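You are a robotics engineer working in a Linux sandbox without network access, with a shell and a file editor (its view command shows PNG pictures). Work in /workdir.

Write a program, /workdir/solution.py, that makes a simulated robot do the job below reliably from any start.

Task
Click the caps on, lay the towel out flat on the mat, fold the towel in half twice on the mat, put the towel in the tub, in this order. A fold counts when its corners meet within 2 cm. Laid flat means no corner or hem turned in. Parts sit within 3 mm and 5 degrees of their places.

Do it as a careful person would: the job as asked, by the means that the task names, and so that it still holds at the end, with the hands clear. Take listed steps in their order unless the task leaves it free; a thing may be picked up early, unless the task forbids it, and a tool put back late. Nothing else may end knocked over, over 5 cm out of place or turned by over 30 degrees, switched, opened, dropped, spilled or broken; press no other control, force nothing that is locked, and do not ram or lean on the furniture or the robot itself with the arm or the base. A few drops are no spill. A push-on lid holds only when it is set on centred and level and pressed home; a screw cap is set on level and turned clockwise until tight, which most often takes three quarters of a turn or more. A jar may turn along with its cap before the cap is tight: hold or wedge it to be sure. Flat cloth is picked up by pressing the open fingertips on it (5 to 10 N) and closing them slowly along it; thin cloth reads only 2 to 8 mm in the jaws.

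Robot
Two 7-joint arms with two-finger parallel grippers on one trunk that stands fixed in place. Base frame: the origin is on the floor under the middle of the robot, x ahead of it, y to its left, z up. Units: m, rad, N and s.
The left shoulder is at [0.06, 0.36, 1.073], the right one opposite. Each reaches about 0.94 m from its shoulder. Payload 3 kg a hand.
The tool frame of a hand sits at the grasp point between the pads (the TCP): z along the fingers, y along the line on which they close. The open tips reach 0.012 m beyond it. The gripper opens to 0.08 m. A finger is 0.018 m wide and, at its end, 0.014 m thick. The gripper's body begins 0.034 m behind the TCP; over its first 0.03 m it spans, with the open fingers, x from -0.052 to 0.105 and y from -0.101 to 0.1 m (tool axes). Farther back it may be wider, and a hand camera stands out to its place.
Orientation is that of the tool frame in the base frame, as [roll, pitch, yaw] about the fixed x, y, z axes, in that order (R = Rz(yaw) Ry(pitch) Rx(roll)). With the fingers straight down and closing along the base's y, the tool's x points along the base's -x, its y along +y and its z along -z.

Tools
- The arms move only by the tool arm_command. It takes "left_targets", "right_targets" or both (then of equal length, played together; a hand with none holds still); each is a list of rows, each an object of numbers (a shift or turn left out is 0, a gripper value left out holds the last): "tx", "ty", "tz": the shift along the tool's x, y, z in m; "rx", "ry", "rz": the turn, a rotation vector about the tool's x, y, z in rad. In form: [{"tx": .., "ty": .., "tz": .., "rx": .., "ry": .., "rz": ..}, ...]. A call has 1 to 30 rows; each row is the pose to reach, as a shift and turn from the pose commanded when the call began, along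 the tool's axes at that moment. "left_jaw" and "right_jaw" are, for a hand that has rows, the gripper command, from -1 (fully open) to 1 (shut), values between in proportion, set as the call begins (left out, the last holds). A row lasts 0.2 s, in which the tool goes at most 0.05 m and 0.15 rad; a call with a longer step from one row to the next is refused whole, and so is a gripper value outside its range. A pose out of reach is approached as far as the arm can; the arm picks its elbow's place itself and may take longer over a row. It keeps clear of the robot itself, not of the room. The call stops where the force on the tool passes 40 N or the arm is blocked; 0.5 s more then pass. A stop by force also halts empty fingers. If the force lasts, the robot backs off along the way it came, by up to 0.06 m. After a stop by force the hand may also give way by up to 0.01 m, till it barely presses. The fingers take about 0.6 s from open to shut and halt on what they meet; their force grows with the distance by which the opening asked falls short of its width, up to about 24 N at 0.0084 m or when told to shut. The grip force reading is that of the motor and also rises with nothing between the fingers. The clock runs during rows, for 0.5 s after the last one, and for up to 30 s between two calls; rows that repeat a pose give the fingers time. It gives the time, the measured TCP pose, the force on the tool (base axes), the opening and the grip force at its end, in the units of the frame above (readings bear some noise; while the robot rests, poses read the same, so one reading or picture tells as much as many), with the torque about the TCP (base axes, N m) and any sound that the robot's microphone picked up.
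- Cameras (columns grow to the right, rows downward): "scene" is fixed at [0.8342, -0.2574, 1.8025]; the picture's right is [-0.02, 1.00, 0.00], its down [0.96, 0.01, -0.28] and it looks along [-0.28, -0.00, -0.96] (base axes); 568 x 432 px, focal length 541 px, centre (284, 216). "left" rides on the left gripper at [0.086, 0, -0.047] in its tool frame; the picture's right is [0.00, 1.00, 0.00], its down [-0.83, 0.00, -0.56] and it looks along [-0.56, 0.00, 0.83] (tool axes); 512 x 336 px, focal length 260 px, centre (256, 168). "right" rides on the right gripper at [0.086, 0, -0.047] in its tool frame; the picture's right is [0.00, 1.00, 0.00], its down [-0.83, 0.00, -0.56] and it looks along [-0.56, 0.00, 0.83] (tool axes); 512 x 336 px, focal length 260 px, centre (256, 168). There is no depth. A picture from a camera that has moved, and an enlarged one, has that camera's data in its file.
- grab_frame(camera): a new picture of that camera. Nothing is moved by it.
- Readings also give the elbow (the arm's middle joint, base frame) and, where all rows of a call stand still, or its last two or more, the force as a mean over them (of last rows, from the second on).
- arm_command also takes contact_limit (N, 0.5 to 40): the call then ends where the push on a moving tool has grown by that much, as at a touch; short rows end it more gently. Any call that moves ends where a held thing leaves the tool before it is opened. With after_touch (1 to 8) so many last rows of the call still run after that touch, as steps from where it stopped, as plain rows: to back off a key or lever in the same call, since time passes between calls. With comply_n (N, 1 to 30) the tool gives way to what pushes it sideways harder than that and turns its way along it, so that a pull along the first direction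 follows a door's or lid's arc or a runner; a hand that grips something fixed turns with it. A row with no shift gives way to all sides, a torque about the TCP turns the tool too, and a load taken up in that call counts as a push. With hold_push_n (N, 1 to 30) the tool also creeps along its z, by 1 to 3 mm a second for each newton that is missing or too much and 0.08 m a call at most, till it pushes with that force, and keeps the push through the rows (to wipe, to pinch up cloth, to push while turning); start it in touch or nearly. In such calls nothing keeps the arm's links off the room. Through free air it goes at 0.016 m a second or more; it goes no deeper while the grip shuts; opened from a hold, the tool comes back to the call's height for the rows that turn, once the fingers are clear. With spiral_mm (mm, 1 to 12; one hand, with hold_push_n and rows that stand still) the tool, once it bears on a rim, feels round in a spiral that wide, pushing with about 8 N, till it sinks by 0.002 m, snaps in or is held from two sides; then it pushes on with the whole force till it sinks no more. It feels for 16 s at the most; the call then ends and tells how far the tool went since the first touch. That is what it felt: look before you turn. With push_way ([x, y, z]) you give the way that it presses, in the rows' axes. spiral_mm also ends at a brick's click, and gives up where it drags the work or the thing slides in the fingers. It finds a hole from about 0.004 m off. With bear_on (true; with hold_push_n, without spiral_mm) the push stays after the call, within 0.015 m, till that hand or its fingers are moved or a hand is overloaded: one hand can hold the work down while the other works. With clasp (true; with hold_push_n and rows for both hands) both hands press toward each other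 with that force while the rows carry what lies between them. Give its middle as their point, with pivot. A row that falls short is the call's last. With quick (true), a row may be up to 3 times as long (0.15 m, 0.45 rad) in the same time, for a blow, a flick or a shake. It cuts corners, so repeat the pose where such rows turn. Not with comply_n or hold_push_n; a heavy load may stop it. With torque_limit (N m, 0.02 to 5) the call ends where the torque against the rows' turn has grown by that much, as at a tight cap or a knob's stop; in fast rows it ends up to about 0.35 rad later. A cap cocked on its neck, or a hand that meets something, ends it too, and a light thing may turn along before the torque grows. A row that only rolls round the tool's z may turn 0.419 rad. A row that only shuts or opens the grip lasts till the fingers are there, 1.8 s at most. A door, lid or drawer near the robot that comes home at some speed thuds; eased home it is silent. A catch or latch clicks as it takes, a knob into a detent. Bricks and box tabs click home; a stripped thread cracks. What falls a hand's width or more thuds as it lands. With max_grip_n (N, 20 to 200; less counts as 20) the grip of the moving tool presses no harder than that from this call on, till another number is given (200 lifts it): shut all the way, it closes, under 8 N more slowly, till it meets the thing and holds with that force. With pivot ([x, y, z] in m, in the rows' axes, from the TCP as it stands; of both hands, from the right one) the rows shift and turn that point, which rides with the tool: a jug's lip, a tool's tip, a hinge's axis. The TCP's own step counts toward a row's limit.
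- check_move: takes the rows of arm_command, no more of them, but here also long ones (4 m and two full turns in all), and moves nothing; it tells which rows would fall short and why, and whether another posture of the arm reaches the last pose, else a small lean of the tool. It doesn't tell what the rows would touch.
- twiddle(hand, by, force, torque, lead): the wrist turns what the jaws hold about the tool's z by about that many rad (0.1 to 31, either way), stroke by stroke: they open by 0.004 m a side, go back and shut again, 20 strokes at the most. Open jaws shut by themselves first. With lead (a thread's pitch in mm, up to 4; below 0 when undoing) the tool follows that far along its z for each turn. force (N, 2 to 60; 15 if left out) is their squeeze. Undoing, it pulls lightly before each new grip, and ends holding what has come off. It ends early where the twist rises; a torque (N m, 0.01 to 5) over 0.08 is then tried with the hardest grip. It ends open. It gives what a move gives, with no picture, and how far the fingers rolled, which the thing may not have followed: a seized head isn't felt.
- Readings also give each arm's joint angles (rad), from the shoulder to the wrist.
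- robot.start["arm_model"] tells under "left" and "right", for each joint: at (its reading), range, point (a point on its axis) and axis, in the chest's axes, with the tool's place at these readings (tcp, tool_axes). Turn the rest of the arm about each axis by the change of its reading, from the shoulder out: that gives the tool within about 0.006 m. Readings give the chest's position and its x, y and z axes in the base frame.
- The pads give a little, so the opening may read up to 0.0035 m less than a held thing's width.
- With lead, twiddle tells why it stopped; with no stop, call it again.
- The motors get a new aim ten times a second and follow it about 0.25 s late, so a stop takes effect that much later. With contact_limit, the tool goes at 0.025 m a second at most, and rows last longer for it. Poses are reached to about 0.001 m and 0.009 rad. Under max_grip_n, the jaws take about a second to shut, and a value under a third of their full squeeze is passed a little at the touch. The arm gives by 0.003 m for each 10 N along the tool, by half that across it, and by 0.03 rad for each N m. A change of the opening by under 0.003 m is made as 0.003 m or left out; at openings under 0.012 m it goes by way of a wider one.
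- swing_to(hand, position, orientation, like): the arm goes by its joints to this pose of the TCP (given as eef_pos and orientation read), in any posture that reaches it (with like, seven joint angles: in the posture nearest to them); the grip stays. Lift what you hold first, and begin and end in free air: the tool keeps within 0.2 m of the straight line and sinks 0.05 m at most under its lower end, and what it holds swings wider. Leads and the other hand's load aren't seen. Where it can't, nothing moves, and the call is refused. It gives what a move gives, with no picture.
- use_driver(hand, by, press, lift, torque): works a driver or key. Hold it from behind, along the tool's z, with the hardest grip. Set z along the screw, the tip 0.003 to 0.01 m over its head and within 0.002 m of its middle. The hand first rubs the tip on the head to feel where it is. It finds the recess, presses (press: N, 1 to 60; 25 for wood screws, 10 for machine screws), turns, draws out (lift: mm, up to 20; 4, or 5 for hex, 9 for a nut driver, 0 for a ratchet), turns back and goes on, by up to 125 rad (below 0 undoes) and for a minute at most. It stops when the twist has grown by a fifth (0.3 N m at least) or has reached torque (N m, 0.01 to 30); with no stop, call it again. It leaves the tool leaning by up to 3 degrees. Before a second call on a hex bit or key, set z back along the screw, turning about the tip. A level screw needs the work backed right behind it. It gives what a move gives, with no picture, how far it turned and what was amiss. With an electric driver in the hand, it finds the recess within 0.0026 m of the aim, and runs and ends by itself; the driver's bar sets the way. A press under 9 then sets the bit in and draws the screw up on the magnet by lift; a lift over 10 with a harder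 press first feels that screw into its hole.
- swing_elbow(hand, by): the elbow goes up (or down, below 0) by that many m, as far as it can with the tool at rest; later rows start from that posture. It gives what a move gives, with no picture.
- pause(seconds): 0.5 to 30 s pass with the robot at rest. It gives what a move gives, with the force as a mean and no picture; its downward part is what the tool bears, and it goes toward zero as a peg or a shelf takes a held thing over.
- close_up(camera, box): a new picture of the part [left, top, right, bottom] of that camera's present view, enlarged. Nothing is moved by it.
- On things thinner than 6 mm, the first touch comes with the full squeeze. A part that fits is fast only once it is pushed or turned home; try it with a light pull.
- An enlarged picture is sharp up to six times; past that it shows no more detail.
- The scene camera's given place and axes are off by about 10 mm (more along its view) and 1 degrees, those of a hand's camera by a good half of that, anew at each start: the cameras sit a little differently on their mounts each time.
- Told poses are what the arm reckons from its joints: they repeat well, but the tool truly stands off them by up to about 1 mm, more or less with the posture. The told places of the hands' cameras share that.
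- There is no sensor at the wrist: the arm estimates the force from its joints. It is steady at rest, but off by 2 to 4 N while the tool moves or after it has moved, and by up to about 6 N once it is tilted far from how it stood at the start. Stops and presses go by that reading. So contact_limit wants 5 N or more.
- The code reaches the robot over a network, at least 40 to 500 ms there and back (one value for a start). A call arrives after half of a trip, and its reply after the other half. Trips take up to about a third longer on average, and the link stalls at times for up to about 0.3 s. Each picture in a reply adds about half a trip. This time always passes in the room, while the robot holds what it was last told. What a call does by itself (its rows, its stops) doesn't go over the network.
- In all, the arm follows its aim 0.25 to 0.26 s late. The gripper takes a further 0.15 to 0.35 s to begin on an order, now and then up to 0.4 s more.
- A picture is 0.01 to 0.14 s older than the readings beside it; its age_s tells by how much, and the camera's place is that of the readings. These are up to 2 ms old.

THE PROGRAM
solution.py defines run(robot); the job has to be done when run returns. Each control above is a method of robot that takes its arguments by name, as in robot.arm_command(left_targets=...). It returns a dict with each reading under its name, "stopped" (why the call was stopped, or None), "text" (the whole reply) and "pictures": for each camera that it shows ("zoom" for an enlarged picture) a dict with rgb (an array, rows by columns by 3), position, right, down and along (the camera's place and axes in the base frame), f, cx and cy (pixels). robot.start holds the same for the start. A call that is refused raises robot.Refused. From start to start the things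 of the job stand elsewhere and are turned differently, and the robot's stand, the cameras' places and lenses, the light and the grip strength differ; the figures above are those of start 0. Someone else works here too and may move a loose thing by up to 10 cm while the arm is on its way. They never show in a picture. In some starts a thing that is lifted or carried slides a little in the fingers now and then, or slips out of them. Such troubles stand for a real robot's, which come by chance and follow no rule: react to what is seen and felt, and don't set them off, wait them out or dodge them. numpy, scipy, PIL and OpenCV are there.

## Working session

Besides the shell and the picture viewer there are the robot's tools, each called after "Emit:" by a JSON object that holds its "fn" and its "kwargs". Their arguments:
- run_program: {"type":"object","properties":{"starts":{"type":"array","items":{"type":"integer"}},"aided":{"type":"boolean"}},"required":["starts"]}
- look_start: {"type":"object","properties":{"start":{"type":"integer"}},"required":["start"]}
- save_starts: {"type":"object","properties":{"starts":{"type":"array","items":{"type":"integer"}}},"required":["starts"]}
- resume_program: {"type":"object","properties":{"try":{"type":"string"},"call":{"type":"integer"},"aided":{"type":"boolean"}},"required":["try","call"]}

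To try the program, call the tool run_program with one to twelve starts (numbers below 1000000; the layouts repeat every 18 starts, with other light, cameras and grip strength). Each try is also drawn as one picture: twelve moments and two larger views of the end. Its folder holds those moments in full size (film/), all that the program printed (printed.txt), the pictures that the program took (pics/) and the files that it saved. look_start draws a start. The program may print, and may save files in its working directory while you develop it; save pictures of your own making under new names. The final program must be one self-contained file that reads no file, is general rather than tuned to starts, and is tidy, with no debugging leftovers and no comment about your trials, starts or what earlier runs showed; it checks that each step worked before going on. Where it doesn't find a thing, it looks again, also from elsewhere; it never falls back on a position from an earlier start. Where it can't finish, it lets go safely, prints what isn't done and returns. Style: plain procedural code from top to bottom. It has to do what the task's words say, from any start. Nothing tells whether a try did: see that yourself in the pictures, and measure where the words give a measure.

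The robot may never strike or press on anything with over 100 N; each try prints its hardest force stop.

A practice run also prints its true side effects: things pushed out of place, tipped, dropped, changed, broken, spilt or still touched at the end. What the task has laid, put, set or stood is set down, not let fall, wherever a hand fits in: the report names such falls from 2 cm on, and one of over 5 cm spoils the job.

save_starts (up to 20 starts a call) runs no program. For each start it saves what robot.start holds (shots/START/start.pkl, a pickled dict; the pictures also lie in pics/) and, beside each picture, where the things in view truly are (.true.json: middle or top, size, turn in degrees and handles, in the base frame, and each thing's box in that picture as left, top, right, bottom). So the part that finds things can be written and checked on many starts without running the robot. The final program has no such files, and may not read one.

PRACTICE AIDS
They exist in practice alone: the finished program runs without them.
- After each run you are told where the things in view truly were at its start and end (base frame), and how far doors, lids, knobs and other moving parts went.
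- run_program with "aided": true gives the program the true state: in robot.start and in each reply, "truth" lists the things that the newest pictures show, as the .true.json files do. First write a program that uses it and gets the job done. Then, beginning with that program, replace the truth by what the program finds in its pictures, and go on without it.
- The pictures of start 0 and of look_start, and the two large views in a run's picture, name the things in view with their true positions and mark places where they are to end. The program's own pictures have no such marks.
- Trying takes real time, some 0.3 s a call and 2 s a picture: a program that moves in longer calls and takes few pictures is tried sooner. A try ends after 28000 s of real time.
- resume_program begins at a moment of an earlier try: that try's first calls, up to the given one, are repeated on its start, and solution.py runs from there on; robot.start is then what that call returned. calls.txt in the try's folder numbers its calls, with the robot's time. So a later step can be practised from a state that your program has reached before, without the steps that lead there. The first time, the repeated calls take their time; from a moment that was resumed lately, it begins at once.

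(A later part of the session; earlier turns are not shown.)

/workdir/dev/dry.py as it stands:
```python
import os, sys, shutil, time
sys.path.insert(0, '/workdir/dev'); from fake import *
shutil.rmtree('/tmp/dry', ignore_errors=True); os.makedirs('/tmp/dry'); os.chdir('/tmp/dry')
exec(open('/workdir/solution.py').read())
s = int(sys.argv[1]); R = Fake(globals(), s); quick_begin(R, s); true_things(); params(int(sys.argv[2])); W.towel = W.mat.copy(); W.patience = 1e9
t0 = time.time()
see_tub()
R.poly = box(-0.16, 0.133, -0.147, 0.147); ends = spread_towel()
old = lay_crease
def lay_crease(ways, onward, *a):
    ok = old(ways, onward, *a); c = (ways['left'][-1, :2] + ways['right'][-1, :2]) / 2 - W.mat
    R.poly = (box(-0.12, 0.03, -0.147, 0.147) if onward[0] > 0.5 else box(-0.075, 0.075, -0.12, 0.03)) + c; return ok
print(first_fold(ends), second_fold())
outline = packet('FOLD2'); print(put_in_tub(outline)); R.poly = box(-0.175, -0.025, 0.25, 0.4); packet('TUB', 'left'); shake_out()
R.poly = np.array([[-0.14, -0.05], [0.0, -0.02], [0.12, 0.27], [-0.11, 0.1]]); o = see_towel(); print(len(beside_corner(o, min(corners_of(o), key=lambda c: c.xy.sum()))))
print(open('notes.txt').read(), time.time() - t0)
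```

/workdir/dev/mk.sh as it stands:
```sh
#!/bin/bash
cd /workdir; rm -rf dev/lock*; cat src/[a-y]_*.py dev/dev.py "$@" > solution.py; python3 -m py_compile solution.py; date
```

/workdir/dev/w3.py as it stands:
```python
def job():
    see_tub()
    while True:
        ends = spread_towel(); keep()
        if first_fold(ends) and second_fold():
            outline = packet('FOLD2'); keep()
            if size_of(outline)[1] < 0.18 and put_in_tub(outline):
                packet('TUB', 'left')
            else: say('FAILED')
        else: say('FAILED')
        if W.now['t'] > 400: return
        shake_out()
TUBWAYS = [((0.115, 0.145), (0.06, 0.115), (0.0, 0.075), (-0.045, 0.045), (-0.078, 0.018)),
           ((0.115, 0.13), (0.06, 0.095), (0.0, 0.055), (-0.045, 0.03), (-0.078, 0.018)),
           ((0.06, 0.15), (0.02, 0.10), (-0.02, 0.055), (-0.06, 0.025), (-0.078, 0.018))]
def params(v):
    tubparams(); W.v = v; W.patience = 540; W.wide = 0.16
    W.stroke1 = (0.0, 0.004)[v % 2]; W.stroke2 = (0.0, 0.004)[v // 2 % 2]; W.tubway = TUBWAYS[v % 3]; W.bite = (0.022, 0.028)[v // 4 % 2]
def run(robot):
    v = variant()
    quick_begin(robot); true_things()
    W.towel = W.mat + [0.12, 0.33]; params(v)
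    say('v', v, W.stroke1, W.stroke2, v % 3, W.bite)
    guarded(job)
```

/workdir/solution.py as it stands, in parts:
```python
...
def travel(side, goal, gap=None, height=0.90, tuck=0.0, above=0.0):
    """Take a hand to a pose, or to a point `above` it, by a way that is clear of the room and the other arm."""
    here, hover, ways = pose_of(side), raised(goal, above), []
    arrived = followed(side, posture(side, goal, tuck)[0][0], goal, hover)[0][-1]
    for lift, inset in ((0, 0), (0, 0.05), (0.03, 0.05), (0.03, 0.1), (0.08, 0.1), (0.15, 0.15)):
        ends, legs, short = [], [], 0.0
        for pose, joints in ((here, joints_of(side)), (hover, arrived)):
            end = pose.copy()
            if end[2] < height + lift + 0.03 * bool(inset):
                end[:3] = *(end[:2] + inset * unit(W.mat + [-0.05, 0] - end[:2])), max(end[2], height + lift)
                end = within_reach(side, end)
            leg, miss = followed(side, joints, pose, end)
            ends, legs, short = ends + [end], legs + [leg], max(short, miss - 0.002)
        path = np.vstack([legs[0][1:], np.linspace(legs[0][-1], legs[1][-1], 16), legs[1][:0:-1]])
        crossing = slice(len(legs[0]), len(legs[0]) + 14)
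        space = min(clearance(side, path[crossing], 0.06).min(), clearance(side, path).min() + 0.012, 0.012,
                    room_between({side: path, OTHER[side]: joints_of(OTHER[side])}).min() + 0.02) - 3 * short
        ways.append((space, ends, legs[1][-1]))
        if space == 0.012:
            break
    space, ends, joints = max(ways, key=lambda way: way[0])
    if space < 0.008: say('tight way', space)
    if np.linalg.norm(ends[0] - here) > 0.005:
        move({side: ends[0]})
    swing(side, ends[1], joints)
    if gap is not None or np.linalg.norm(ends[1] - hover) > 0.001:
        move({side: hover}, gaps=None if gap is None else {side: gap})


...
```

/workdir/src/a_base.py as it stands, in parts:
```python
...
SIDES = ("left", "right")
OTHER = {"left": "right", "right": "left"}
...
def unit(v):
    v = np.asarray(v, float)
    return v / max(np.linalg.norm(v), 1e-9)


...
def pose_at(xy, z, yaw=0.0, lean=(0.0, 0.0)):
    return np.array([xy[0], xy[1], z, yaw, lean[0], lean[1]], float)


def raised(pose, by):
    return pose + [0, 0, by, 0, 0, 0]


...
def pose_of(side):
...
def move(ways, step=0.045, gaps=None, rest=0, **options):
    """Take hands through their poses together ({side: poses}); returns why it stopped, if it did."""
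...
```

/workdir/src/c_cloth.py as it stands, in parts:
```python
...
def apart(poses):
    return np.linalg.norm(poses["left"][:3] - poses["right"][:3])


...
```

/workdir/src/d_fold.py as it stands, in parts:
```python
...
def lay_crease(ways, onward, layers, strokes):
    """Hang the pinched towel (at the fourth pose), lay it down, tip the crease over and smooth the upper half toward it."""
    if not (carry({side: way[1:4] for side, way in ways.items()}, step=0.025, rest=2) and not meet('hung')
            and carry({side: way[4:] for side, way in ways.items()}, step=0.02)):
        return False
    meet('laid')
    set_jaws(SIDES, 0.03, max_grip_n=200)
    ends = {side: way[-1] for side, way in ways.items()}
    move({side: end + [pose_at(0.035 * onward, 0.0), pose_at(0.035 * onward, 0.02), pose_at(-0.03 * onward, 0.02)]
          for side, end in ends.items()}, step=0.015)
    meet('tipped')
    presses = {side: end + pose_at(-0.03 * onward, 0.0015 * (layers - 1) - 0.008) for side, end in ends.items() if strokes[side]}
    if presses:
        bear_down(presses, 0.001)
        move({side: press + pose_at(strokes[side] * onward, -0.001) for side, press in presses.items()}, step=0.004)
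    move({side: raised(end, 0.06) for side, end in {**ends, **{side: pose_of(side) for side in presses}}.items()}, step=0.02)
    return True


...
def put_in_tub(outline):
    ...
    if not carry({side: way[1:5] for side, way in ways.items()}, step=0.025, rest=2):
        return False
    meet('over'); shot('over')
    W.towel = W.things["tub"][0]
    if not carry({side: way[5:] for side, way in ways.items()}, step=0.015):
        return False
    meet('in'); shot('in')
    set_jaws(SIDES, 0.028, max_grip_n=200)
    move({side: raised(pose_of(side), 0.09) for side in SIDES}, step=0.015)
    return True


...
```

```bash
cd /workdir && sed -i "s/ways\['left'\]\[-1, :2\] + ways\['right'\]\[-1, :2\]/ways['left'][-1][:2] + ways['right'][-1][:2]/" dev/dry.py && python3 dev/dry.py 6 1 2>&1 | cut -c1-150 | tail -70;  python3 dev/dry.py 1 0 2>&1 | cut -c1-150 | grep -v POSTURE | tail -22
```

```text
True True
True
0
[2 3s] tub [-0.1    0.324] 0.003215 ()
[11 16s] SEEN 1.005 [292. 291. 290. 290.] [1. 1. 1. 2.] bow 1.0
[20 31s] stroke l y-0.8 l0.0 g16 s7 F[0. 0. 0.] r y-0.8 l0.2 g16 s14 F[0. 0. 0.]
[33 49s] SEEN 1.005 [292. 291. 290. 290.] [1. 1. 1. 1.] bow 0.8
[42 64s] stroke l y-3.1 l0.6 g0 s14 F[0. 0. 0.] r y0.8 l0.0 g16 s7 F[0. 0. 0.]
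[52 78s] SEEN 1.007 [292. 292. 291. 290.] [1. 1. 1. 1.] bow 1.0
[52 78s] true FLAT None
[52 78s] fold plan (1,2) (([-1.571  0.     0.1  ],[ 1.571 -0.     0.   ]),0,[0.03  0.028])
[58 89s] chord l (292.5,0.25)
[59 90s] chord r (292.5,0.75)
[63 94s] ridge 2.5 l z2.0 F0.0 gap3.5 
[63 94s] ridge 2.5 r z2.0 F0.0 gap3.5 
[64 97s] hung unseen
[65 100s] laid unseen
[67 103s] tipped unseen
[83 125s] STRIP 0.15 0.292 0.9905
[83 125s] FOLD1 unseen
[87 132s] hems -0.002 0.04 0.008003
[87 132s] hems unseen
[87 132s] room 5 0.012
[96 145s] ridge 2.5 l z2.0 F0.0 gap3.5 
[96 145s] ridge 2.5 r z2.0 F0.0 gap3.5 
[97 148s] hung unseen
[98 151s] laid unseen
[100 155s] tipped unseen
[101 156s] tight way -0.03199
[114 173s] FOLD2 (0.149,0.15,0.9854)
[114 173s] FOLD2 unseen
[115 174s] tub [-0.1    0.324] 0.003215 ()
[115 174s] NO ROOM 0.0003289
[122 182s] pinch X [ 0. -0.] 0 lean0.0 r z2.0 F0.0 gap3.5 
[123 183s] A unseen
[127 188s] shift 0.007021
[131 192s] ridge 2.5 l z4.7 F0.0 gap3.5 
[131 192s] D unseen
[132 197s] over unseen
[135 202s] in unseen
[146 215s] TUB (0.148,0.148,0.9819)
[146 215s] TUB unseen
[162 236s] pinch R [ 1. -1.] 0 lean0.0 l z2.0 F0.0 gap3.5 
 10.981719493865967
[84 129s] room 1 0.005132
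[93 142s] ridge 2.5 l z2.0 F0.0 gap3.5 
[93 142s] ridge 2.5 r z2.0 F0.0 gap3.5 
[94 145s] hung unseen
[95 148s] laid unseen
[97 151s] tipped unseen
[98 153s] tight way -0.01737
[111 170s] FOLD2 (0.149,0.15,0.9868)
[111 170s] FOLD2 unseen
[112 170s] tub [-0.1    0.324] -0.002388 ()
[112 170s] room 10 0.003039
[119 179s] pinch X [-1. -1.] 0 lean0.1 r z2.0 F0.0 gap3.5 
[120 180s] A unseen
[124 185s] shift 0.005952
[128 189s] ridge 2.5 l z4.7 F0.0 gap3.5 
[128 189s] D unseen
[129 194s] over unseen
[132 199s] in unseen
[143 212s] TUB (0.147,0.148,0.9871)
[143 212s] TUB unseen
[156 229s] pinch R [ 1. -1.] 0 lean0.1 l z2.0 F0.0 gap3.5 
 7.5369391441345215
```

```bash
cd /workdir && sed "s/if space < 0.008: say('tight way', space)/if space < 0.008: say('tight way', space, clearance(side, path[crossing], 0.06).min(), clearance(side, path).min(), room_between({side: path, OTHER[side]: joints_of(OTHER[side])}).round(3)[::2], short, [w[0] for w in ways])/" solution.py > /tmp/sol_dbg.py && sed 's#/workdir/solution.py#/tmp/sol_dbg.py#' dev/dry.py > /tmp/dry2.py && for s in 6 1 12; do python3 /tmp/dry2.py $s 1 2>&1 | grep -A1 "tight"; done
```

```text
[101 156s] tight way -0.03199 0.05986 0.05986 [ 0.031  0.026  0.019  0.014  0.001 -0.011 -0.018 -0.02  -0.03  -0.039 -0.047 -0.069 -0.037 -0.006  0.008  0.08   0.181  0.262  0.334] 0 (-0.03199,-0.05731,-0.0608,-0.05104,-0.05579,-0.04906)
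[114 173s] FOLD2 (0.149,0.15,0.9854)
[101 156s] tight way -0.01737 0.07683 0.07683 [ 0.007 -0.018 -0.045 -0.072 -0.081 -0.069 -0.074 -0.062 -0.038 -0.007  0.056  0.139  0.23   0.299  0.34   0.357] 0 (-0.01737,-0.05858,-0.04722,-0.06905,-0.06253,-0.06216)
[114 173s] FOLD2 (0.149,0.15,0.9868)
[98 152s] tight way -0.03169 0.1453 0.1028 [ 0.004 -0.017 -0.031 -0.053 -0.075 -0.089 -0.083 -0.064 -0.08  -0.061 -0.007 -0.009  0.077  0.191  0.265  0.32   0.345] 0 (-0.03169,-0.07508,-0.05844,-0.07172,-0.06921,-0.0687)
[114 173s] FOLD2 (0.148,0.15,0.9861)
```

```bash
cd /workdir && python3 - <<'E'
def sub(s, a, b):
    assert s.count(a) == 1, (s.count(a), a)
    return s.replace(a, b)
s = open('src/d_fold.py').read()
s = sub(s, '''    move({side: raised(end, 0.06) for side, end in {**ends, **{side: pose_of(side) for side in presses}}.items()}, step=0.02)
''', '''    draw_back(0.04)
''')
s = sub(s, '''    move({side: raised(pose_of(side), 0.09) for side in SIDES}, step=0.015)
''', '''    draw_back(0.07)
''')
s = sub(s, '''def lay_crease(''', '''def draw_back(height):
    """Lift both hands straight up, and then further up and apart."""
    here = {side: pose_of(side) for side in SIDES}
    move({side: [raised(pose, height), pose + pose_at(0.05 * unit(pose[:2] - here[OTHER[side]][:2]), height + 0.04)]
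          for side, pose in here.items()}, step=0.02)


def lay_crease(''')
open('src/d_fold.py', 'w').write(s)
E
bash dev/mk.sh dev/zm.py dev/w3.py; for s in 6 1 12 10; do python3 dev/dry.py $s 1 2>&1 | grep -i "tight\|error\|True\|room"; done; rm -rf dev/lock*
```

```text
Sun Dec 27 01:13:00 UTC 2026
True True
True
[52 78s] true FLAT None
[87 132s] room 5 0.012
[115 174s] NO ROOM 0.0003289
True True
True
[52 78s] true FLAT None
[87 133s] room 1 0.005132
[115 174s] room 10 0.003039
True True
True
[49 74s] true FLAT None
[84 129s] room 2 0.002231
[115 174s] room 1 0.004067
True True
True
[49 74s] true FLAT None
[87 133s] room 2 0.0104
[115 174s] room 1 0.00376
```

Emit:
{"fn": "run_program", "kwargs": {"starts": [1,6,12,14,5,0,4,13,8,11,17,16], "aided": true}}

```text
start 1: the program ran to its end; ended at 559 s after 327 calls; force stops 3, the hardest at 40 N; side effects: none; picture: runs/066_start1/film.png
truly, at the start (base frame, m): glue manifold middle [0.603, -0.413, 0.763], turned -91.0 degrees; yellow port cap middle [0.523, -0.399, 0.749], turned -16.0 degrees; yellow port cap middle [0.415, -0.439, 0.749], turned 48.0 degrees; yellow port cap middle [0.362, -0.449, 0.749], turned -148.0 degrees; yellow port cap middle [0.371, -0.409, 0.749], turned 178.0 degrees; towel middle [0.683, 0.158, 0.756], its own corners [[0.659, 0.152, 0.741], [0.666, 0.093, 0.78], [0.669, 0.089, 0.774], [0.68, 0.276, 0.741]], 28% lying open; mat top [0.54, -0.155, 0.741], turned -90.0 degrees; tub top [0.44, 0.17, 0.744], turned -90.0 degrees; tub middle [0.44, 0.17, 0.765], turned -90.0 degrees; scrap tray middle [0.72, -0.425, 0.755], turned -90.0 degrees; filter bell middle [0.785, -0.295, 0.777], turned -90.0 degrees; black thumb nut middle [0.815, -0.36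, 0.749], turned -90.0 degrees; rubber stamp middle [0.49, 0.455, 0.918], turned -90.0 degrees; burnt screen middle [0.79, 0.005, 0.765], turned -90.0 degrees; new screen middle [0.775, -0.055, 0.765], turned -90.0 degrees; test record slip middle [0.375, 0.44, 0.881], its own corners [[0.325, 0.474, 0.88], [0.325, 0.406, 0.881], [0.425, 0.406, 0.88], [0.425, 0.474, 0.88]], 100% lying open
truly, at the end (base frame, m): glue manifold middle [0.603, -0.413, 0.763], turned -91.0 degrees; yellow port cap middle [0.523, -0.399, 0.749], turned -16.0 degrees; yellow port cap middle [0.415, -0.439, 0.749], turned 48.0 degrees; yellow port cap middle [0.362, -0.449, 0.749], turned -148.0 degrees; yellow port cap middle [0.371, -0.409, 0.749], turned 178.0 degrees; towel middle [0.601, -0.089, 0.747], its own corners [[0.657, -0.288, 0.742], [0.506, -0.088, 0.742], [0.649, 0.116, 0.741], [0.5, -0.082, 0.742]], 45% lying open; mat top [0.54, -0.155, 0.741], turned -90.0 degrees; tub top [0.44, 0.17, 0.744], turned -90.0 degrees; filter bell middle [0.785, -0.295, 0.777], turned -90.0 degrees; glue filter base middle [0.795, -0.17, 0.803], turned -90.0 degrees; scrap tray middle [0.72, -0.425, 0.755], turned -90.0 degrees; black thumb nut middle [0.815, -0.36, 0.749], turned -90.0 degrees; new screen middle [0.775, -0.055, 0.765], turned -90.0 degrees; burnt screen middle [0.79, 0.005, 0.765], turned -90.0 degrees; leaflet middle [0.979, -0.155, 0.873], turned -90.0 degrees

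start 6: the program ran to its end; ended at 553 s after 278 calls; force stops 6, the hardest at 40 N; side effects: shop towel is still touched; picture: runs/066_start6/film.png
truly, at the start (base frame, m): glue manifold middle [0.509, -0.645, 0.763], turned -156.0 degrees; yellow port cap middle [0.399, -0.646, 0.749], turned 127.0 degrees; yellow port cap middle [0.591, -0.726, 0.749], turned -78.0 degrees; yellow port cap middle [0.301, -0.748, 0.749], turned 177.0 degrees; yellow port cap middle [0.512, -0.74, 0.749], turned -138.0 degrees; towel middle [0.624, -0.042, 0.755], its own corners [[0.601, -0.036, 0.741], [0.562, -0.103, 0.748], [0.595, -0.05, 0.765], [0.691, 0.048, 0.741]], 28% lying open; mat top [0.49, -0.405, 0.741], turned -90.0 degrees; tub top [0.39, -0.08, 0.744], turned -90.0 degrees; tub middle [0.39, -0.08, 0.765], turned -90.0 degrees; burnt screen middle [0.74, -0.245, 0.765], turned -90.0 degrees; screen retainer middle [0.77, -0.185, 0.745], turned -90.0 degrees; new screen middle [0.725, -0.305, 0.765], turned -90.0 degrees; test record slip middle [0.329, 0.262, 0.881], its own corners [[0.279, 0.296, 0.88], [0.279, 0.228, 0.88], [0.379, 0.228, 0.88], [0.379, 0.296, 0.88]], 100% lying open
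truly, at the end (base frame, m): glue manifold middle [0.509, -0.645, 0.763], turned -156.0 degrees; yellow port cap middle [0.399, -0.646, 0.749], turned 127.0 degrees; yellow port cap middle [0.591, -0.726, 0.749], turned -78.0 degrees; yellow port cap middle [0.512, -0.74, 0.749], turned -138.0 degrees; towel middle [0.573, -0.212, 0.748], its own corners [[0.583, -0.389, 0.745], [0.521, -0.233, 0.742], [0.611, -0.009, 0.748], [0.555, -0.209, 0.741]], 43% lying open; mat top [0.49, -0.405, 0.741], turned -90.0 degrees; tub top [0.39, -0.08, 0.744], turned -90.0 degrees; screen retainer middle [0.77, -0.185, 0.745], turned -90.0 degrees; tub middle [0.39, -0.08, 0.765], turned -90.0 degrees; burnt screen middle [0.74, -0.245, 0.765], turned -90.0 degrees; new screen middle [0.725, -0.305, 0.765], turned -90.0 degrees; rubber stamp middle [0.44, 0.205, 0.918], turned -90.0 degrees; scrap tray middle [0.67, -0.675, 0.755], turned -90.0 degrees; test record slip middle [0.325, 0.19, 0.881], its own corners [[0.275, 0.224, 0.88], [0.275, 0.156, 0.881], [0.375, 0.156, 0.88], [0.375, 0.224, 0.88]], 100% lying open; filter bell middle [0.735, -0.545, 0.777], turned -90.0 degrees; glue filter base middle [0.745, -0.42, 0.803], turned -90.0 degrees

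start 12: the program ran to its end; ended at 599 s after 285 calls; force stops 1, the hardest at 40 N; side effects: none; picture: runs/066_start12/film.png
truly, at the start (base frame, m): glue manifold middle [0.667, -0.472, 0.764], turned 106.0 degrees; yellow port cap middle [0.513, -0.61, 0.749], turned 20.0 degrees; yellow port cap middle [0.471, -0.577, 0.749], turned -159.0 degrees; yellow port cap middle [0.721, -0.607, 0.749], turned 66.0 degrees; yellow port cap middle [0.465, -0.48, 0.749], turned 127.0 degrees; towel middle [0.771, 0.09, 0.756], its own corners [[0.751, 0.094, 0.741], [0.723, 0.029, 0.75], [0.724, 0.036, 0.754], [0.812, 0.195, 0.741]], 26% lying open; mat top [0.64, -0.255, 0.741], turned -90.0 degrees; tub top [0.54, 0.07, 0.744], turned -90.0 degrees; tub middle [0.54, 0.07, 0.765], turned -90.0 degrees; burnt screen middle [0.89, -0.095, 0.765], turned -90.0 degrees; test record slip middle [0.475, 0.34, 0.881], its own corners [[0.425, 0.374, 0.88], [0.425, 0.306, 0.881], [0.525, 0.306, 0.88], [0.525, 0.374, 0.88]], 100% lying open; new screen middle [0.875, -0.155, 0.765], turned -90.0 degrees; screen retainer middle [0.92, -0.035, 0.745], turned -90.0 degrees; test record slip middle [0.479, 0.412, 0.881], its own corners [[0.429, 0.446, 0.88], [0.429, 0.378, 0.88], [0.529, 0.378, 0.88], [0.529, 0.446, 0.88]], 100% lying open; scrap tray middle [0.82, -0.525, 0.755], turned -90.0 degrees
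truly, at the end (base frame, m): glue manifold middle [0.667, -0.472, 0.764], turned 106.0 degrees; yellow port cap middle [0.513, -0.61, 0.749], turned 20.0 degrees; yellow port cap middle [0.471, -0.577, 0.749], turned -159.0 degrees; yellow port cap middle [0.721, -0.607, 0.749], turned 66.0 degrees; towel middle [0.701, -0.251, 0.745], its own corners [[0.669, -0.369, 0.743], [0.533, -0.197, 0.742], [0.775, -0.106, 0.749], [0.684, -0.314, 0.742]], 69% lying open; mat top [0.64, -0.255, 0.741], turned -90.0 degrees; tub top [0.54, 0.07, 0.744], turned -90.0 degrees; filter bell middle [0.885, -0.395, 0.777], turned -90.0 degrees; new screen middle [0.875, -0.155, 0.765], turned -90.0 degrees; burnt screen middle [0.89, -0.095, 0.765], turned -90.0 degrees; scrap tray middle [0.82, -0.525, 0.755], turned -90.0 degrees; glue filter base middle [0.895, -0.27, 0.803], turned -90.0 degrees; screen retainer middle [0.92, -0.035, 0.745], turned -90.0 degrees; black thumb nut middle [0.915, -0.46, 0.749], turned -90.0 degrees; tub middle [0.54, 0.07, 0.765], turned -90.0 degrees; leaflet middle [1.079, -0.255, 0.873], turned -90.0 degrees

start 14: the program ran to its end; ended at 452 s after 223 calls; force stops 1, the hardest at 40 N; side effects: none; picture: runs/066_start14/film.png
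truly, at the start (base frame, m): glue manifold middle [0.454, -0.49, 0.763], turned 92.0 degrees; yellow port cap middle [0.579, -0.521, 0.749], turned 92.0 degrees; yellow port cap middle [0.635, -0.436, 0.749], turned -162.0 degrees; yellow port cap middle [0.399, -0.492, 0.749], turned 37.0 degrees; yellow port cap middle [0.587, -0.446, 0.749], turned 100.0 degrees; towel middle [0.733, 0.128, 0.758], its own corners [[0.714, 0.118, 0.741], [0.708, 0.055, 0.756], [0.716, 0.069, 0.768], [0.732, 0.246, 0.741]], 26% lying open; mat top [0.59, -0.205, 0.741], turned -90.0 degrees; tub top [0.49, 0.12, 0.744], turned -90.0 degrees; tub middle [0.49, 0.12, 0.765], turned -90.0 degrees
truly, at the end (base frame, m): glue manifold middle [0.454, -0.49, 0.763], turned 92.0 degrees; yellow port cap middle [0.579, -0.521, 0.749], turned 92.0 degrees; yellow port cap middle [0.635, -0.436, 0.749], turned -162.0 degrees; yellow port cap middle [0.399, -0.492, 0.749], turned 37.0 degrees; yellow port cap middle [0.587, -0.446, 0.749], turned 100.0 degrees; towel middle [0.481, 0.124, 0.75], its own corners [[0.42, 0.049, 0.767], [0.413, 0.057, 0.755], [0.416, 0.053, 0.751], [0.411, 0.067, 0.747]], 25% lying open; mat top [0.59, -0.205, 0.741], turned -90.0 degrees; tub top [0.49, 0.12, 0.744], turned -90.0 degrees; tub middle [0.49, 0.12, 0.765], turned -90.0 degrees; scrap tray middle [0.77, -0.475, 0.755], turned -90.0 degrees

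start 5: the program ran to its end; ended at 561 s after 305 calls; force stops 2, the hardest at 40 N; side effects: shop towel is still touched; picture: runs/066_start5/film.png
truly, at the start (base frame, m): glue manifold middle [0.558, -0.52, 0.763], turned 146.0 degrees; yellow port cap middle [0.441, -0.486, 0.749], turned 22.0 degrees; yellow port cap middle [0.448, -0.55, 0.749], turned -56.0 degrees; yellow port cap middle [0.367, -0.464, 0.749], turned -34.0 degrees; yellow port cap middle [0.37, -0.515, 0.749], turned 44.0 degrees; towel middle [0.698, 0.085, 0.755], its own corners [[0.678, 0.092, 0.741], [0.652, 0.017, 0.745], [0.658, 0.039, 0.749], [0.776, 0.183, 0.741]], 29% lying open; mat top [0.54, -0.255, 0.741], turned -90.0 degrees; tub top [0.44, 0.07, 0.744], turned -90.0 degrees; new screen middle [0.775, -0.155, 0.765], turned -90.0 degrees; burnt screen middle [0.79, -0.095, 0.765], turned -90.0 degrees; tub middle [0.44, 0.07, 0.765], turned -90.0 degrees; screen retainer middle [0.82, -0.035, 0.745], turned -90.0 degrees; glue filter base middle [0.795, -0.27, 0.803], turned -90.0 degrees; filter bell middle [0.785, -0.395, 0.777], turned -90.0 degrees
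truly, at the end (base frame, m): glue manifold middle [0.571, -0.571, 0.763], turned 146.0 degrees; yellow port cap middle [0.441, -0.486, 0.749], turned 22.0 degrees; yellow port cap middle [0.448, -0.55, 0.749], turned -56.0 degrees; yellow port cap middle [0.37, -0.515, 0.749], turned 44.0 degrees; towel middle [0.632, -0.201, 0.749], its own corners [[0.68, 0.008, 0.754], [0.613, -0.244, 0.771], [0.638, -0.387, 0.756], [0.467, -0.175, 0.742]], 55% lying open; mat top [0.54, -0.255, 0.741], turned -90.0 degrees; tub top [0.44, 0.07, 0.744], turned -90.0 degrees; filter bell middle [0.785, -0.395, 0.777], turned -90.0 degrees; burnt screen middle [0.79, -0.095, 0.765], turned -90.0 degrees; glue filter base middle [0.795, -0.27, 0.803], turned -90.0 degrees; screen retainer middle [0.82, -0.035, 0.745], turned -90.0 degrees; new screen middle [0.775, -0.155, 0.765], turned -90.0 degrees; black thumb nut middle [0.815, -0.46, 0.749], turned -90.0 degrees; scrap tray middle [0.72, -0.525, 0.755], turned -90.0 degrees; tub middle [0.44, 0.07, 0.765], turned -90.0 degrees; leaflet middle [0.979, -0.255, 0.873], turned -90.0 degrees
truly, parts that move: bronze bush slides from 0 (shut) to 10 (open) mm: 0 at the start, 0 to 0 on the way, 0 at the end

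start 0: the program ran to its end; ended at 568 s after 313 calls; force stops 0; side effects: shop towel is still touched; picture: runs/066_start0/film.png
truly, at the start (base frame, m): glue manifold middle [0.608, -0.524, 0.763], turned 174.0 degrees; yellow port cap middle [0.719, -0.497, 0.749], turned -79.0 degrees; yellow port cap middle [0.585, -0.6, 0.749], turned -129.0 degrees; yellow port cap middle [0.468, -0.465, 0.749], turned 120.0 degrees; yellow port cap middle [0.453, -0.558, 0.749], turned -37.0 degrees; towel middle [0.77, 0.027, 0.756], its own corners [[0.745, 0.028, 0.741], [0.714, -0.04, 0.756], [0.729, 0.003, 0.777], [0.832, 0.138, 0.741]], 28% lying open; mat top [0.64, -0.255, 0.741], turned -90.0 degrees; tub middle [0.54, 0.07, 0.765], turned -90.0 degrees; burnt screen middle [0.89, -0.095, 0.765], turned -90.0 degrees; new screen middle [0.875, -0.155, 0.765], turned -90.0 degrees; screen retainer middle [0.92, -0.035, 0.745], turned -90.0 degrees
truly, at the end (base frame, m): glue manifold middle [0.608, -0.524, 0.763], turned 174.0 degrees; yellow port cap middle [0.719, -0.497, 0.749], turned -79.0 degrees; yellow port cap middle [0.585, -0.6, 0.749], turned -129.0 degrees; yellow port cap middle [0.468, -0.465, 0.749], turned 120.0 degrees; yellow port cap middle [0.453, -0.558, 0.749], turned -37.0 degrees; towel middle [0.679, -0.076, 0.751], its own corners [[0.657, -0.089, 0.748], [0.769, 0.08, 0.749], [0.666, -0.107, 0.745], [0.563, -0.241, 0.742]], 59% lying open; mat top [0.64, -0.255, 0.741], turned -90.0 degrees; tub top [0.54, 0.07, 0.744], turned -90.0 degrees; screen retainer middle [0.92, -0.035, 0.745], turned -90.0 degrees; burnt screen middle [0.89, -0.095, 0.765], turned -90.0 degrees; tub middle [0.54,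 0.07, 0.765], turned -90.0 degrees; new screen middle [0.875, -0.155, 0.765], turned -90.0 degrees; glue filter base middle [0.895, -0.27, 0.803], turned -90.0 degrees

start 4: the program ran to its end; ended at 414 s after 214 calls; force stops 4, the hardest at 40 N; side effects: none; picture: runs/066_start4/film.png
truly, at the start (base frame, m): glue manifold middle [0.511, -0.686, 0.763], turned -92.0 degrees; yellow port cap middle [0.326, -0.628, 0.749], turned 34.0 degrees; yellow port cap middle [0.4, -0.68, 0.749], turned -173.0 degrees; yellow port cap middle [0.38, -0.747, 0.749], turned 62.0 degrees; yellow port cap middle [0.321, -0.747, 0.749], turned 97.0 degrees; towel middle [0.605, -0.123, 0.755], its own corners [[0.588, -0.118, 0.741], [0.568, -0.193, 0.743], [0.555, -0.166, 0.759], [0.669, -0.017, 0.741]], 28% lying open; mat top [0.49, -0.405, 0.741], turned -90.0 degrees; tub top [0.39, -0.08, 0.744], turned -90.0 degrees; burnt screen middle [0.74, -0.245, 0.765], turned -90.0 degrees; tub middle [0.39, -0.08, 0.765], turned -90.0 degrees; screen retainer middle [0.77, -0.185, 0.745], turned -90.0 degrees; new screen middle [0.725, -0.305, 0.765], turned -90.0 degrees; filter bell middle [0.735, -0.545, 0.777], turned -90.0 degrees; glue filter base middle [0.745, -0.42, 0.803], turned -90.0 degrees; scrap tray middle [0.67, -0.675, 0.755], turned -90.0 degrees
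truly, at the end (base frame, m): glue manifold middle [0.511, -0.686, 0.763], turned -92.0 degrees; yellow port cap middle [0.326, -0.628, 0.749], turned 34.0 degrees; yellow port cap middle [0.4, -0.68, 0.749], turned -173.0 degrees; yellow port cap middle [0.38, -0.747, 0.749], turned 62.0 degrees; yellow port cap middle [0.321, -0.747, 0.749], turned 97.0 degrees; towel middle [0.394, -0.071, 0.757], its own corners [[0.31, -0.144, 0.766], [0.311, -0.135, 0.751], [0.32, -0.126, 0.756], [0.363, -0.055, 0.748]], 22% lying open; mat top [0.49, -0.405, 0.741], turned -90.0 degrees; tub top [0.39, -0.08, 0.744], turned -90.0 degrees; tub middle [0.39, -0.08, 0.765], turned -90.0 degrees; test record slip middle [0.325, 0.19, 0.881], its own corners [[0.275, 0.224, 0.88], [0.275, 0.156, 0.881], [0.375, 0.156, 0.88], [0.375, 0.224, 0.88]], 100% lying open; scrap tray middle [0.67, -0.675, 0.755], turned -90.0 degrees; test record slip middle [0.329, 0.262, 0.881], its own corners [[0.279, 0.296, 0.88], [0.279, 0.228, 0.88], [0.379, 0.228, 0.88], [0.379, 0.296, 0.88]], 100% lying open; filter bell middle [0.735, -0.545, 0.777], turned -90.0 degrees; black thumb nut middle [0.765, -0.61, 0.749], turned -90.0 degrees; glue filter base middle [0.745, -0.42, 0.803], turned -90.0 degrees

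start 13: the program ran to its end; ended at 503 s after 290 calls; force stops 3, the hardest at 40 N; side effects: none; picture: runs/066_start13/film.png
truly, at the start (base frame, m): glue manifold middle [0.59, -0.35, 0.764], turned -138.0 degrees; yellow port cap middle [0.32, -0.457, 0.749], turned -133.0 degrees; yellow port cap middle [0.409, -0.379, 0.749], turned -95.0 degrees; yellow port cap middle [0.572, -0.497, 0.749], turned -169.0 degrees; yellow port cap middle [0.487, -0.389, 0.749], turned -4.0 degrees; towel middle [0.668, 0.179, 0.756], its own corners [[0.645, 0.176, 0.741], [0.628, 0.117, 0.767], [0.646, 0.11, 0.758], [0.714, 0.3, 0.741]], 31% lying open; mat top [0.54, -0.155, 0.741], turned -90.0 degrees; tub top [0.44, 0.17, 0.744], turned -90.0 degrees; burnt screen middle [0.79, 0.005, 0.765], turned -90.0 degrees; new screen middle [0.775, -0.055, 0.765], turned -90.0 degrees; scrap tray middle [0.72, -0.425, 0.755], turned -90.0 degrees; tub middle [0.44, 0.17, 0.765], turned -90.0 degrees; screen retainer middle [0.82, 0.065, 0.745], turned -90.0 degrees; glue filter base middle [0.795, -0.17, 0.803], turned -90.0 degrees; filter bell middle [0.785, -0.295, 0.777], turned -90.0 degrees
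truly, at the end (base frame, m): glue manifold middle [0.59, -0.35, 0.764], turned -138.0 degrees; yellow port cap middle [0.32, -0.457, 0.749], turned -133.0 degrees; yellow port cap middle [0.409, -0.379, 0.749], turned -95.0 degrees; yellow port cap middle [0.572, -0.497, 0.749], turned -169.0 degrees; yellow port cap middle [0.487, -0.389, 0.749], turned -4.0 degrees; towel middle [0.434, 0.175, 0.757], its own corners [[0.344, 0.118, 0.761], [0.346, 0.125, 0.749], [0.369, 0.106, 0.755], [0.446, 0.257, 0.747]], 24% lying open; mat top [0.54, -0.155, 0.741], turned -90.0 degrees; tub top [0.439, 0.17, 0.744], turned -90.0 degrees; tub middle [0.439, 0.17, 0.765], turned -90.0 degrees; test record slip middle [0.375, 0.44, 0.881], its own corners [[0.325, 0.474, 0.88], [0.325, 0.406, 0.881], [0.425, 0.406, 0.88], [0.425, 0.474, 0.88]], 100% lying open; rubber stamp middle [0.49, 0.455, 0.918], turned -90.0 degrees; scrap tray middle [0.72, -0.425, 0.755], turned -90.0 degrees; filter bell middle [0.785, -0.295, 0.777], turned -90.0 degrees
truly, parts that move: press lever turns from 0 (shut) to 105 (open) degrees: -0 at the start, -0 to -0 on the way, -0 at the end

start 8: the program ran to its end; ended at 464 s after 228 calls; force stops 3, the hardest at 40 N; side effects: none; picture: runs/066_start8/film.png
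truly, at the start (base frame, m): glue manifold middle [0.451, -0.539, 0.763], turned -9.0 degrees; yellow port cap middle [0.357, -0.612, 0.749], turned 35.0 degrees; yellow port cap middle [0.571, -0.567, 0.749], turned 46.0 degrees; yellow port cap middle [0.414, -0.646, 0.749], turned 119.0 degrees; yellow port cap middle [0.546, -0.642, 0.749], turned 9.0 degrees; towel middle [0.588, -0.02, 0.755], its own corners [[0.57, -0.016, 0.741], [0.535, -0.076, 0.755], [0.553, -0.078, 0.753], [0.633, 0.084, 0.741]], 28% lying open; mat top [0.49, -0.305, 0.741], turned -90.0 degrees; tub top [0.39, 0.02, 0.744], turned -90.0 degrees; tub middle [0.39, 0.02, 0.765], turned -90.0 degrees; rubber stamp middle [0.44, 0.305, 0.918], turned -90.0 degrees; scrap tray middle [0.67, -0.575, 0.755], turned -90.0 degrees; burnt screen middle [0.74, -0.145, 0.765], turned -90.0 degrees; filter bell middle [0.735, -0.445, 0.777], turned -90.0 degrees; new screen middle [0.725, -0.205, 0.765], turned -90.0 degrees; test record slip middle [0.325, 0.29, 0.881], its own corners [[0.275, 0.324, 0.88], [0.275, 0.256, 0.881], [0.375, 0.256, 0.88], [0.375, 0.324, 0.88]], 100% lying open; screen retainer middle [0.77, -0.085, 0.745], turned -90.0 degrees
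truly, at the end (base frame, m): glue manifold middle [0.451, -0.539, 0.763], turned -9.0 degrees; yellow port cap middle [0.357, -0.612, 0.749], turned 35.0 degrees; yellow port cap middle [0.571, -0.567, 0.749], turned 46.0 degrees; yellow port cap middle [0.414, -0.646, 0.749], turned 119.0 degrees; yellow port cap middle [0.546, -0.642, 0.749], turned 9.0 degrees; towel middle [0.387, 0.035, 0.755], its own corners [[0.325, -0.055, 0.746], [0.328, -0.039, 0.745], [0.311, -0.031, 0.745], [0.423, 0.111, 0.746]], 25% lying open; mat top [0.49, -0.305, 0.741], turned -90.0 degrees; tub top [0.39, 0.02, 0.744], turned -90.0 degrees; tub middle [0.39, 0.02, 0.765], turned -90.0 degrees; test record slip middle [0.325, 0.29, 0.881], its own corners [[0.275, 0.324, 0.88], [0.275, 0.256, 0.881], [0.375, 0.256, 0.88], [0.375, 0.324, 0.88]], 100% lying open; rubber stamp middle [0.44, 0.305, 0.918], turned -90.0 degrees; scrap tray middle [0.67, -0.575, 0.755], turned -90.0 degrees; test record slip middle [0.329, 0.362, 0.881], its own corners [[0.279, 0.396, 0.88], [0.279, 0.328, 0.88], [0.379, 0.328, 0.88], [0.379, 0.396, 0.88]], 100% lying open; filter bell middle [0.735, -0.445, 0.777], turned -90.0 degrees; ink pad middle [0.435, 0.405, 0.886], turned -88.0 degrees; black thumb nut middle [0.765, -0.51, 0.749], turned -90.0 degrees

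start 11: the program ran to its end; ended at 564 s after 312 calls; force stops 1, the hardest at 40 N; side effects: none; picture: runs/066_start11/film.png
truly, at the start (base frame, m): glue manifold middle [0.615, -0.455, 0.763], turned 180.0 degrees; yellow port cap middle [0.508, -0.468, 0.749], turned 63.0 degrees; yellow port cap middle [0.428, -0.509, 0.749], turned -159.0 degrees; yellow port cap middle [0.672, -0.406, 0.749], turned -114.0 degrees; yellow port cap middle [0.582, -0.528, 0.749], turned 164.0 degrees; towel middle [0.732, 0.121, 0.756], its own corners [[0.71, 0.115, 0.741], [0.7, 0.067, 0.757], [0.713, 0.048, 0.754], [0.735, 0.238, 0.741]], 28% lying open; mat top [0.59, -0.205, 0.741], turned -90.0 degrees; tub top [0.49, 0.12, 0.744], turned -90.0 degrees; tub middle [0.49, 0.12, 0.765], turned -90.0 degrees; test record slip middle [0.425, 0.39, 0.881], its own corners [[0.375, 0.424, 0.88], [0.375, 0.356, 0.881], [0.475, 0.356, 0.88], [0.475, 0.424, 0.88]], 100% lying open; scrap tray middle [0.77, -0.475, 0.755], turned -90.0 degrees; filter bell middle [0.835, -0.345, 0.777], turned -90.0 degrees
truly, at the end (base frame, m): glue manifold middle [0.615, -0.455, 0.763], turned 180.0 degrees; yellow port cap middle [0.508, -0.468, 0.749], turned 63.0 degrees; yellow port cap middle [0.428, -0.509, 0.749], turned -159.0 degrees; yellow port cap middle [0.672, -0.406, 0.749], turned -114.0 degrees; yellow port cap middle [0.582, -0.528, 0.749], turned 164.0 degrees; towel middle [0.598, -0.079, 0.751], its own corners [[0.741, 0.072, 0.743], [0.619, -0.076, 0.745], [0.47, -0.226, 0.742], [0.593, -0.112, 0.745]], 41% lying open; mat top [0.59, -0.205, 0.741], turned -90.0 degrees; tub top [0.49, 0.12, 0.744], turned -90.0 degrees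; burnt screen middle [0.84, -0.045, 0.765], turned -90.0 degrees; screen retainer middle [0.87, 0.015, 0.745], turned -90.0 degrees; new screen middle [0.825, -0.105, 0.765], turned -90.0 degrees; tub middle [0.49, 0.12, 0.765], turned -90.0 degrees; glue filter base middle [0.845, -0.22, 0.803], turned -90.0 degrees; leaflet middle [1.029, -0.205, 0.873], turned -90.0 degrees; filter bell middle [0.835, -0.345, 0.777], turned -90.0 degrees

start 17: the program ran to its end; ended at 406 s after 209 calls; force stops 1, the hardest at 40 N; side effects: none; picture: runs/066_start17/film.png
truly, at the start (base frame, m): glue manifold middle [0.686, -0.446, 0.763], turned -135.0 degrees; yellow port cap middle [0.533, -0.4, 0.749], turned 4.0 degrees; yellow port cap middle [0.457, -0.408, 0.749], turned 148.0 degrees; yellow port cap middle [0.572, -0.359, 0.749], turned -165.0 degrees; yellow port cap middle [0.524, -0.499, 0.749], turned 76.0 degrees; towel middle [0.749, 0.189, 0.756], its own corners [[0.728, 0.186, 0.741], [0.739, 0.105, 0.758], [0.706, 0.155, 0.765], [0.796, 0.308, 0.741]], 28% lying open; mat top [0.64, -0.155, 0.741], turned -90.0 degrees; tub middle [0.54, 0.17, 0.765], turned -90.0 degrees; burnt screen middle [0.89, 0.005, 0.765], turned -90.0 degrees; new screen middle [0.875, -0.055, 0.765], turned -90.0 degrees; screen retainer middle [0.92, 0.065, 0.745], turned -90.0 degrees; glue filter base middle [0.895, -0.17, 0.803], turned -90.0 degrees; filter bell middle [0.885, -0.295, 0.777], turned -90.0 degrees
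truly, at the end (base frame, m): glue manifold middle [0.686, -0.446, 0.763], turned -135.0 degrees; yellow port cap middle [0.533, -0.4, 0.749], turned 4.0 degrees; yellow port cap middle [0.457, -0.408, 0.749], turned 148.0 degrees; yellow port cap middle [0.572, -0.359, 0.749], turned -165.0 degrees; yellow port cap middle [0.524, -0.499, 0.749], turned 76.0 degrees; towel middle [0.544, 0.183, 0.757], its own corners [[0.46, 0.101, 0.754], [0.461, 0.113, 0.745], [0.467, 0.117, 0.745], [0.524, 0.265, 0.755]], 25% lying open; mat top [0.64, -0.155, 0.741], turned -90.0 degrees; tub top [0.54, 0.17, 0.744], turned -90.0 degrees; tub middle [0.54, 0.17, 0.765], turned -90.0 degrees

start 16: the program ran to its end; ended at 405 s after 231 calls; force stops 2, the hardest at 40 N; side effects: none; picture: runs/066_start16/film.png
truly, at the start (base frame, m): glue manifold middle [0.429, -0.456, 0.763], turned -176.0 degrees; yellow port cap middle [0.534, -0.395, 0.749], turned -23.0 degrees; yellow port cap middle [0.469, -0.39, 0.749], turned -3.0 degrees; yellow port cap middle [0.588, -0.443, 0.749], turned 110.0 degrees; yellow port cap middle [0.405, -0.378, 0.749], turned 126.0 degrees; towel middle [0.669, 0.133, 0.755], its own corners [[0.649, 0.132, 0.741], [0.621, 0.073, 0.772], [0.629, 0.066, 0.761], [0.703, 0.238, 0.741]], 28% lying open; mat top [0.54, -0.155, 0.741], turned -90.0 degrees; tub top [0.44, 0.17, 0.744], turned -90.0 degrees; burnt screen middle [0.79, 0.005, 0.765], turned -90.0 degrees; new screen middle [0.775, -0.055, 0.765], turned -90.0 degrees; tub middle [0.44, 0.17, 0.765], turned -90.0 degrees; screen retainer middle [0.82, 0.065, 0.745], turned -90.0 degrees; glue filter base middle [0.795, -0.17, 0.803], turned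 -90.0 degrees; scrap tray middle [0.72, -0.425, 0.755], turned -90.0 degrees; filter bell middle [0.785, -0.295, 0.777], turned -90.0 degrees; rubber stamp middle [0.49, 0.455, 0.918], turned -90.0 degrees
truly, at the end (base frame, m): glue manifold middle [0.429, -0.456, 0.763], turned -176.0 degrees; yellow port cap middle [0.534, -0.395, 0.749], turned -23.0 degrees; yellow port cap middle [0.469, -0.39, 0.749], turned -3.0 degrees; yellow port cap middle [0.588, -0.443, 0.749], turned 110.0 degrees; yellow port cap middle [0.405, -0.378, 0.749], turned 126.0 degrees; towel middle [0.436, 0.194, 0.759], its own corners [[0.35, 0.116, 0.756], [0.352, 0.119, 0.749], [0.361, 0.122, 0.747], [0.484, 0.288, 0.797]], 24% lying open; mat top [0.54, -0.155, 0.741], turned -90.0 degrees; tub top [0.44, 0.17, 0.744], turned -90.0 degrees; tub middle [0.44, 0.17, 0.765], turned -90.0 degrees; test record slip middle [0.375, 0.44, 0.881], its own corners [[0.325, 0.474, 0.88], [0.325, 0.406, 0.881], [0.425, 0.406, 0.88], [0.425, 0.474, 0.88]], 100% lying open; rubber stamp middle [0.49, 0.455, 0.918], turned -90.0 degrees; test record slip middle [0.379, 0.512, 0.881], its own corners [[0.329, 0.546, 0.88], [0.329, 0.478, 0.88], [0.429, 0.478, 0.88], [0.429, 0.546, 0.88]], 100% lying open; scrap tray middle [0.72, -0.425, 0.755], turned -90.0 degrees; filter bell middle [0.785, -0.295, 0.777], turned -90.0 degrees; test record slip middle [0.375, 0.584, 0.881], its own corners [[0.325, 0.618, 0.88], [0.325, 0.55, 0.88], [0.425, 0.55, 0.88], [0.425, 0.618, 0.88]], 100% lying open
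```

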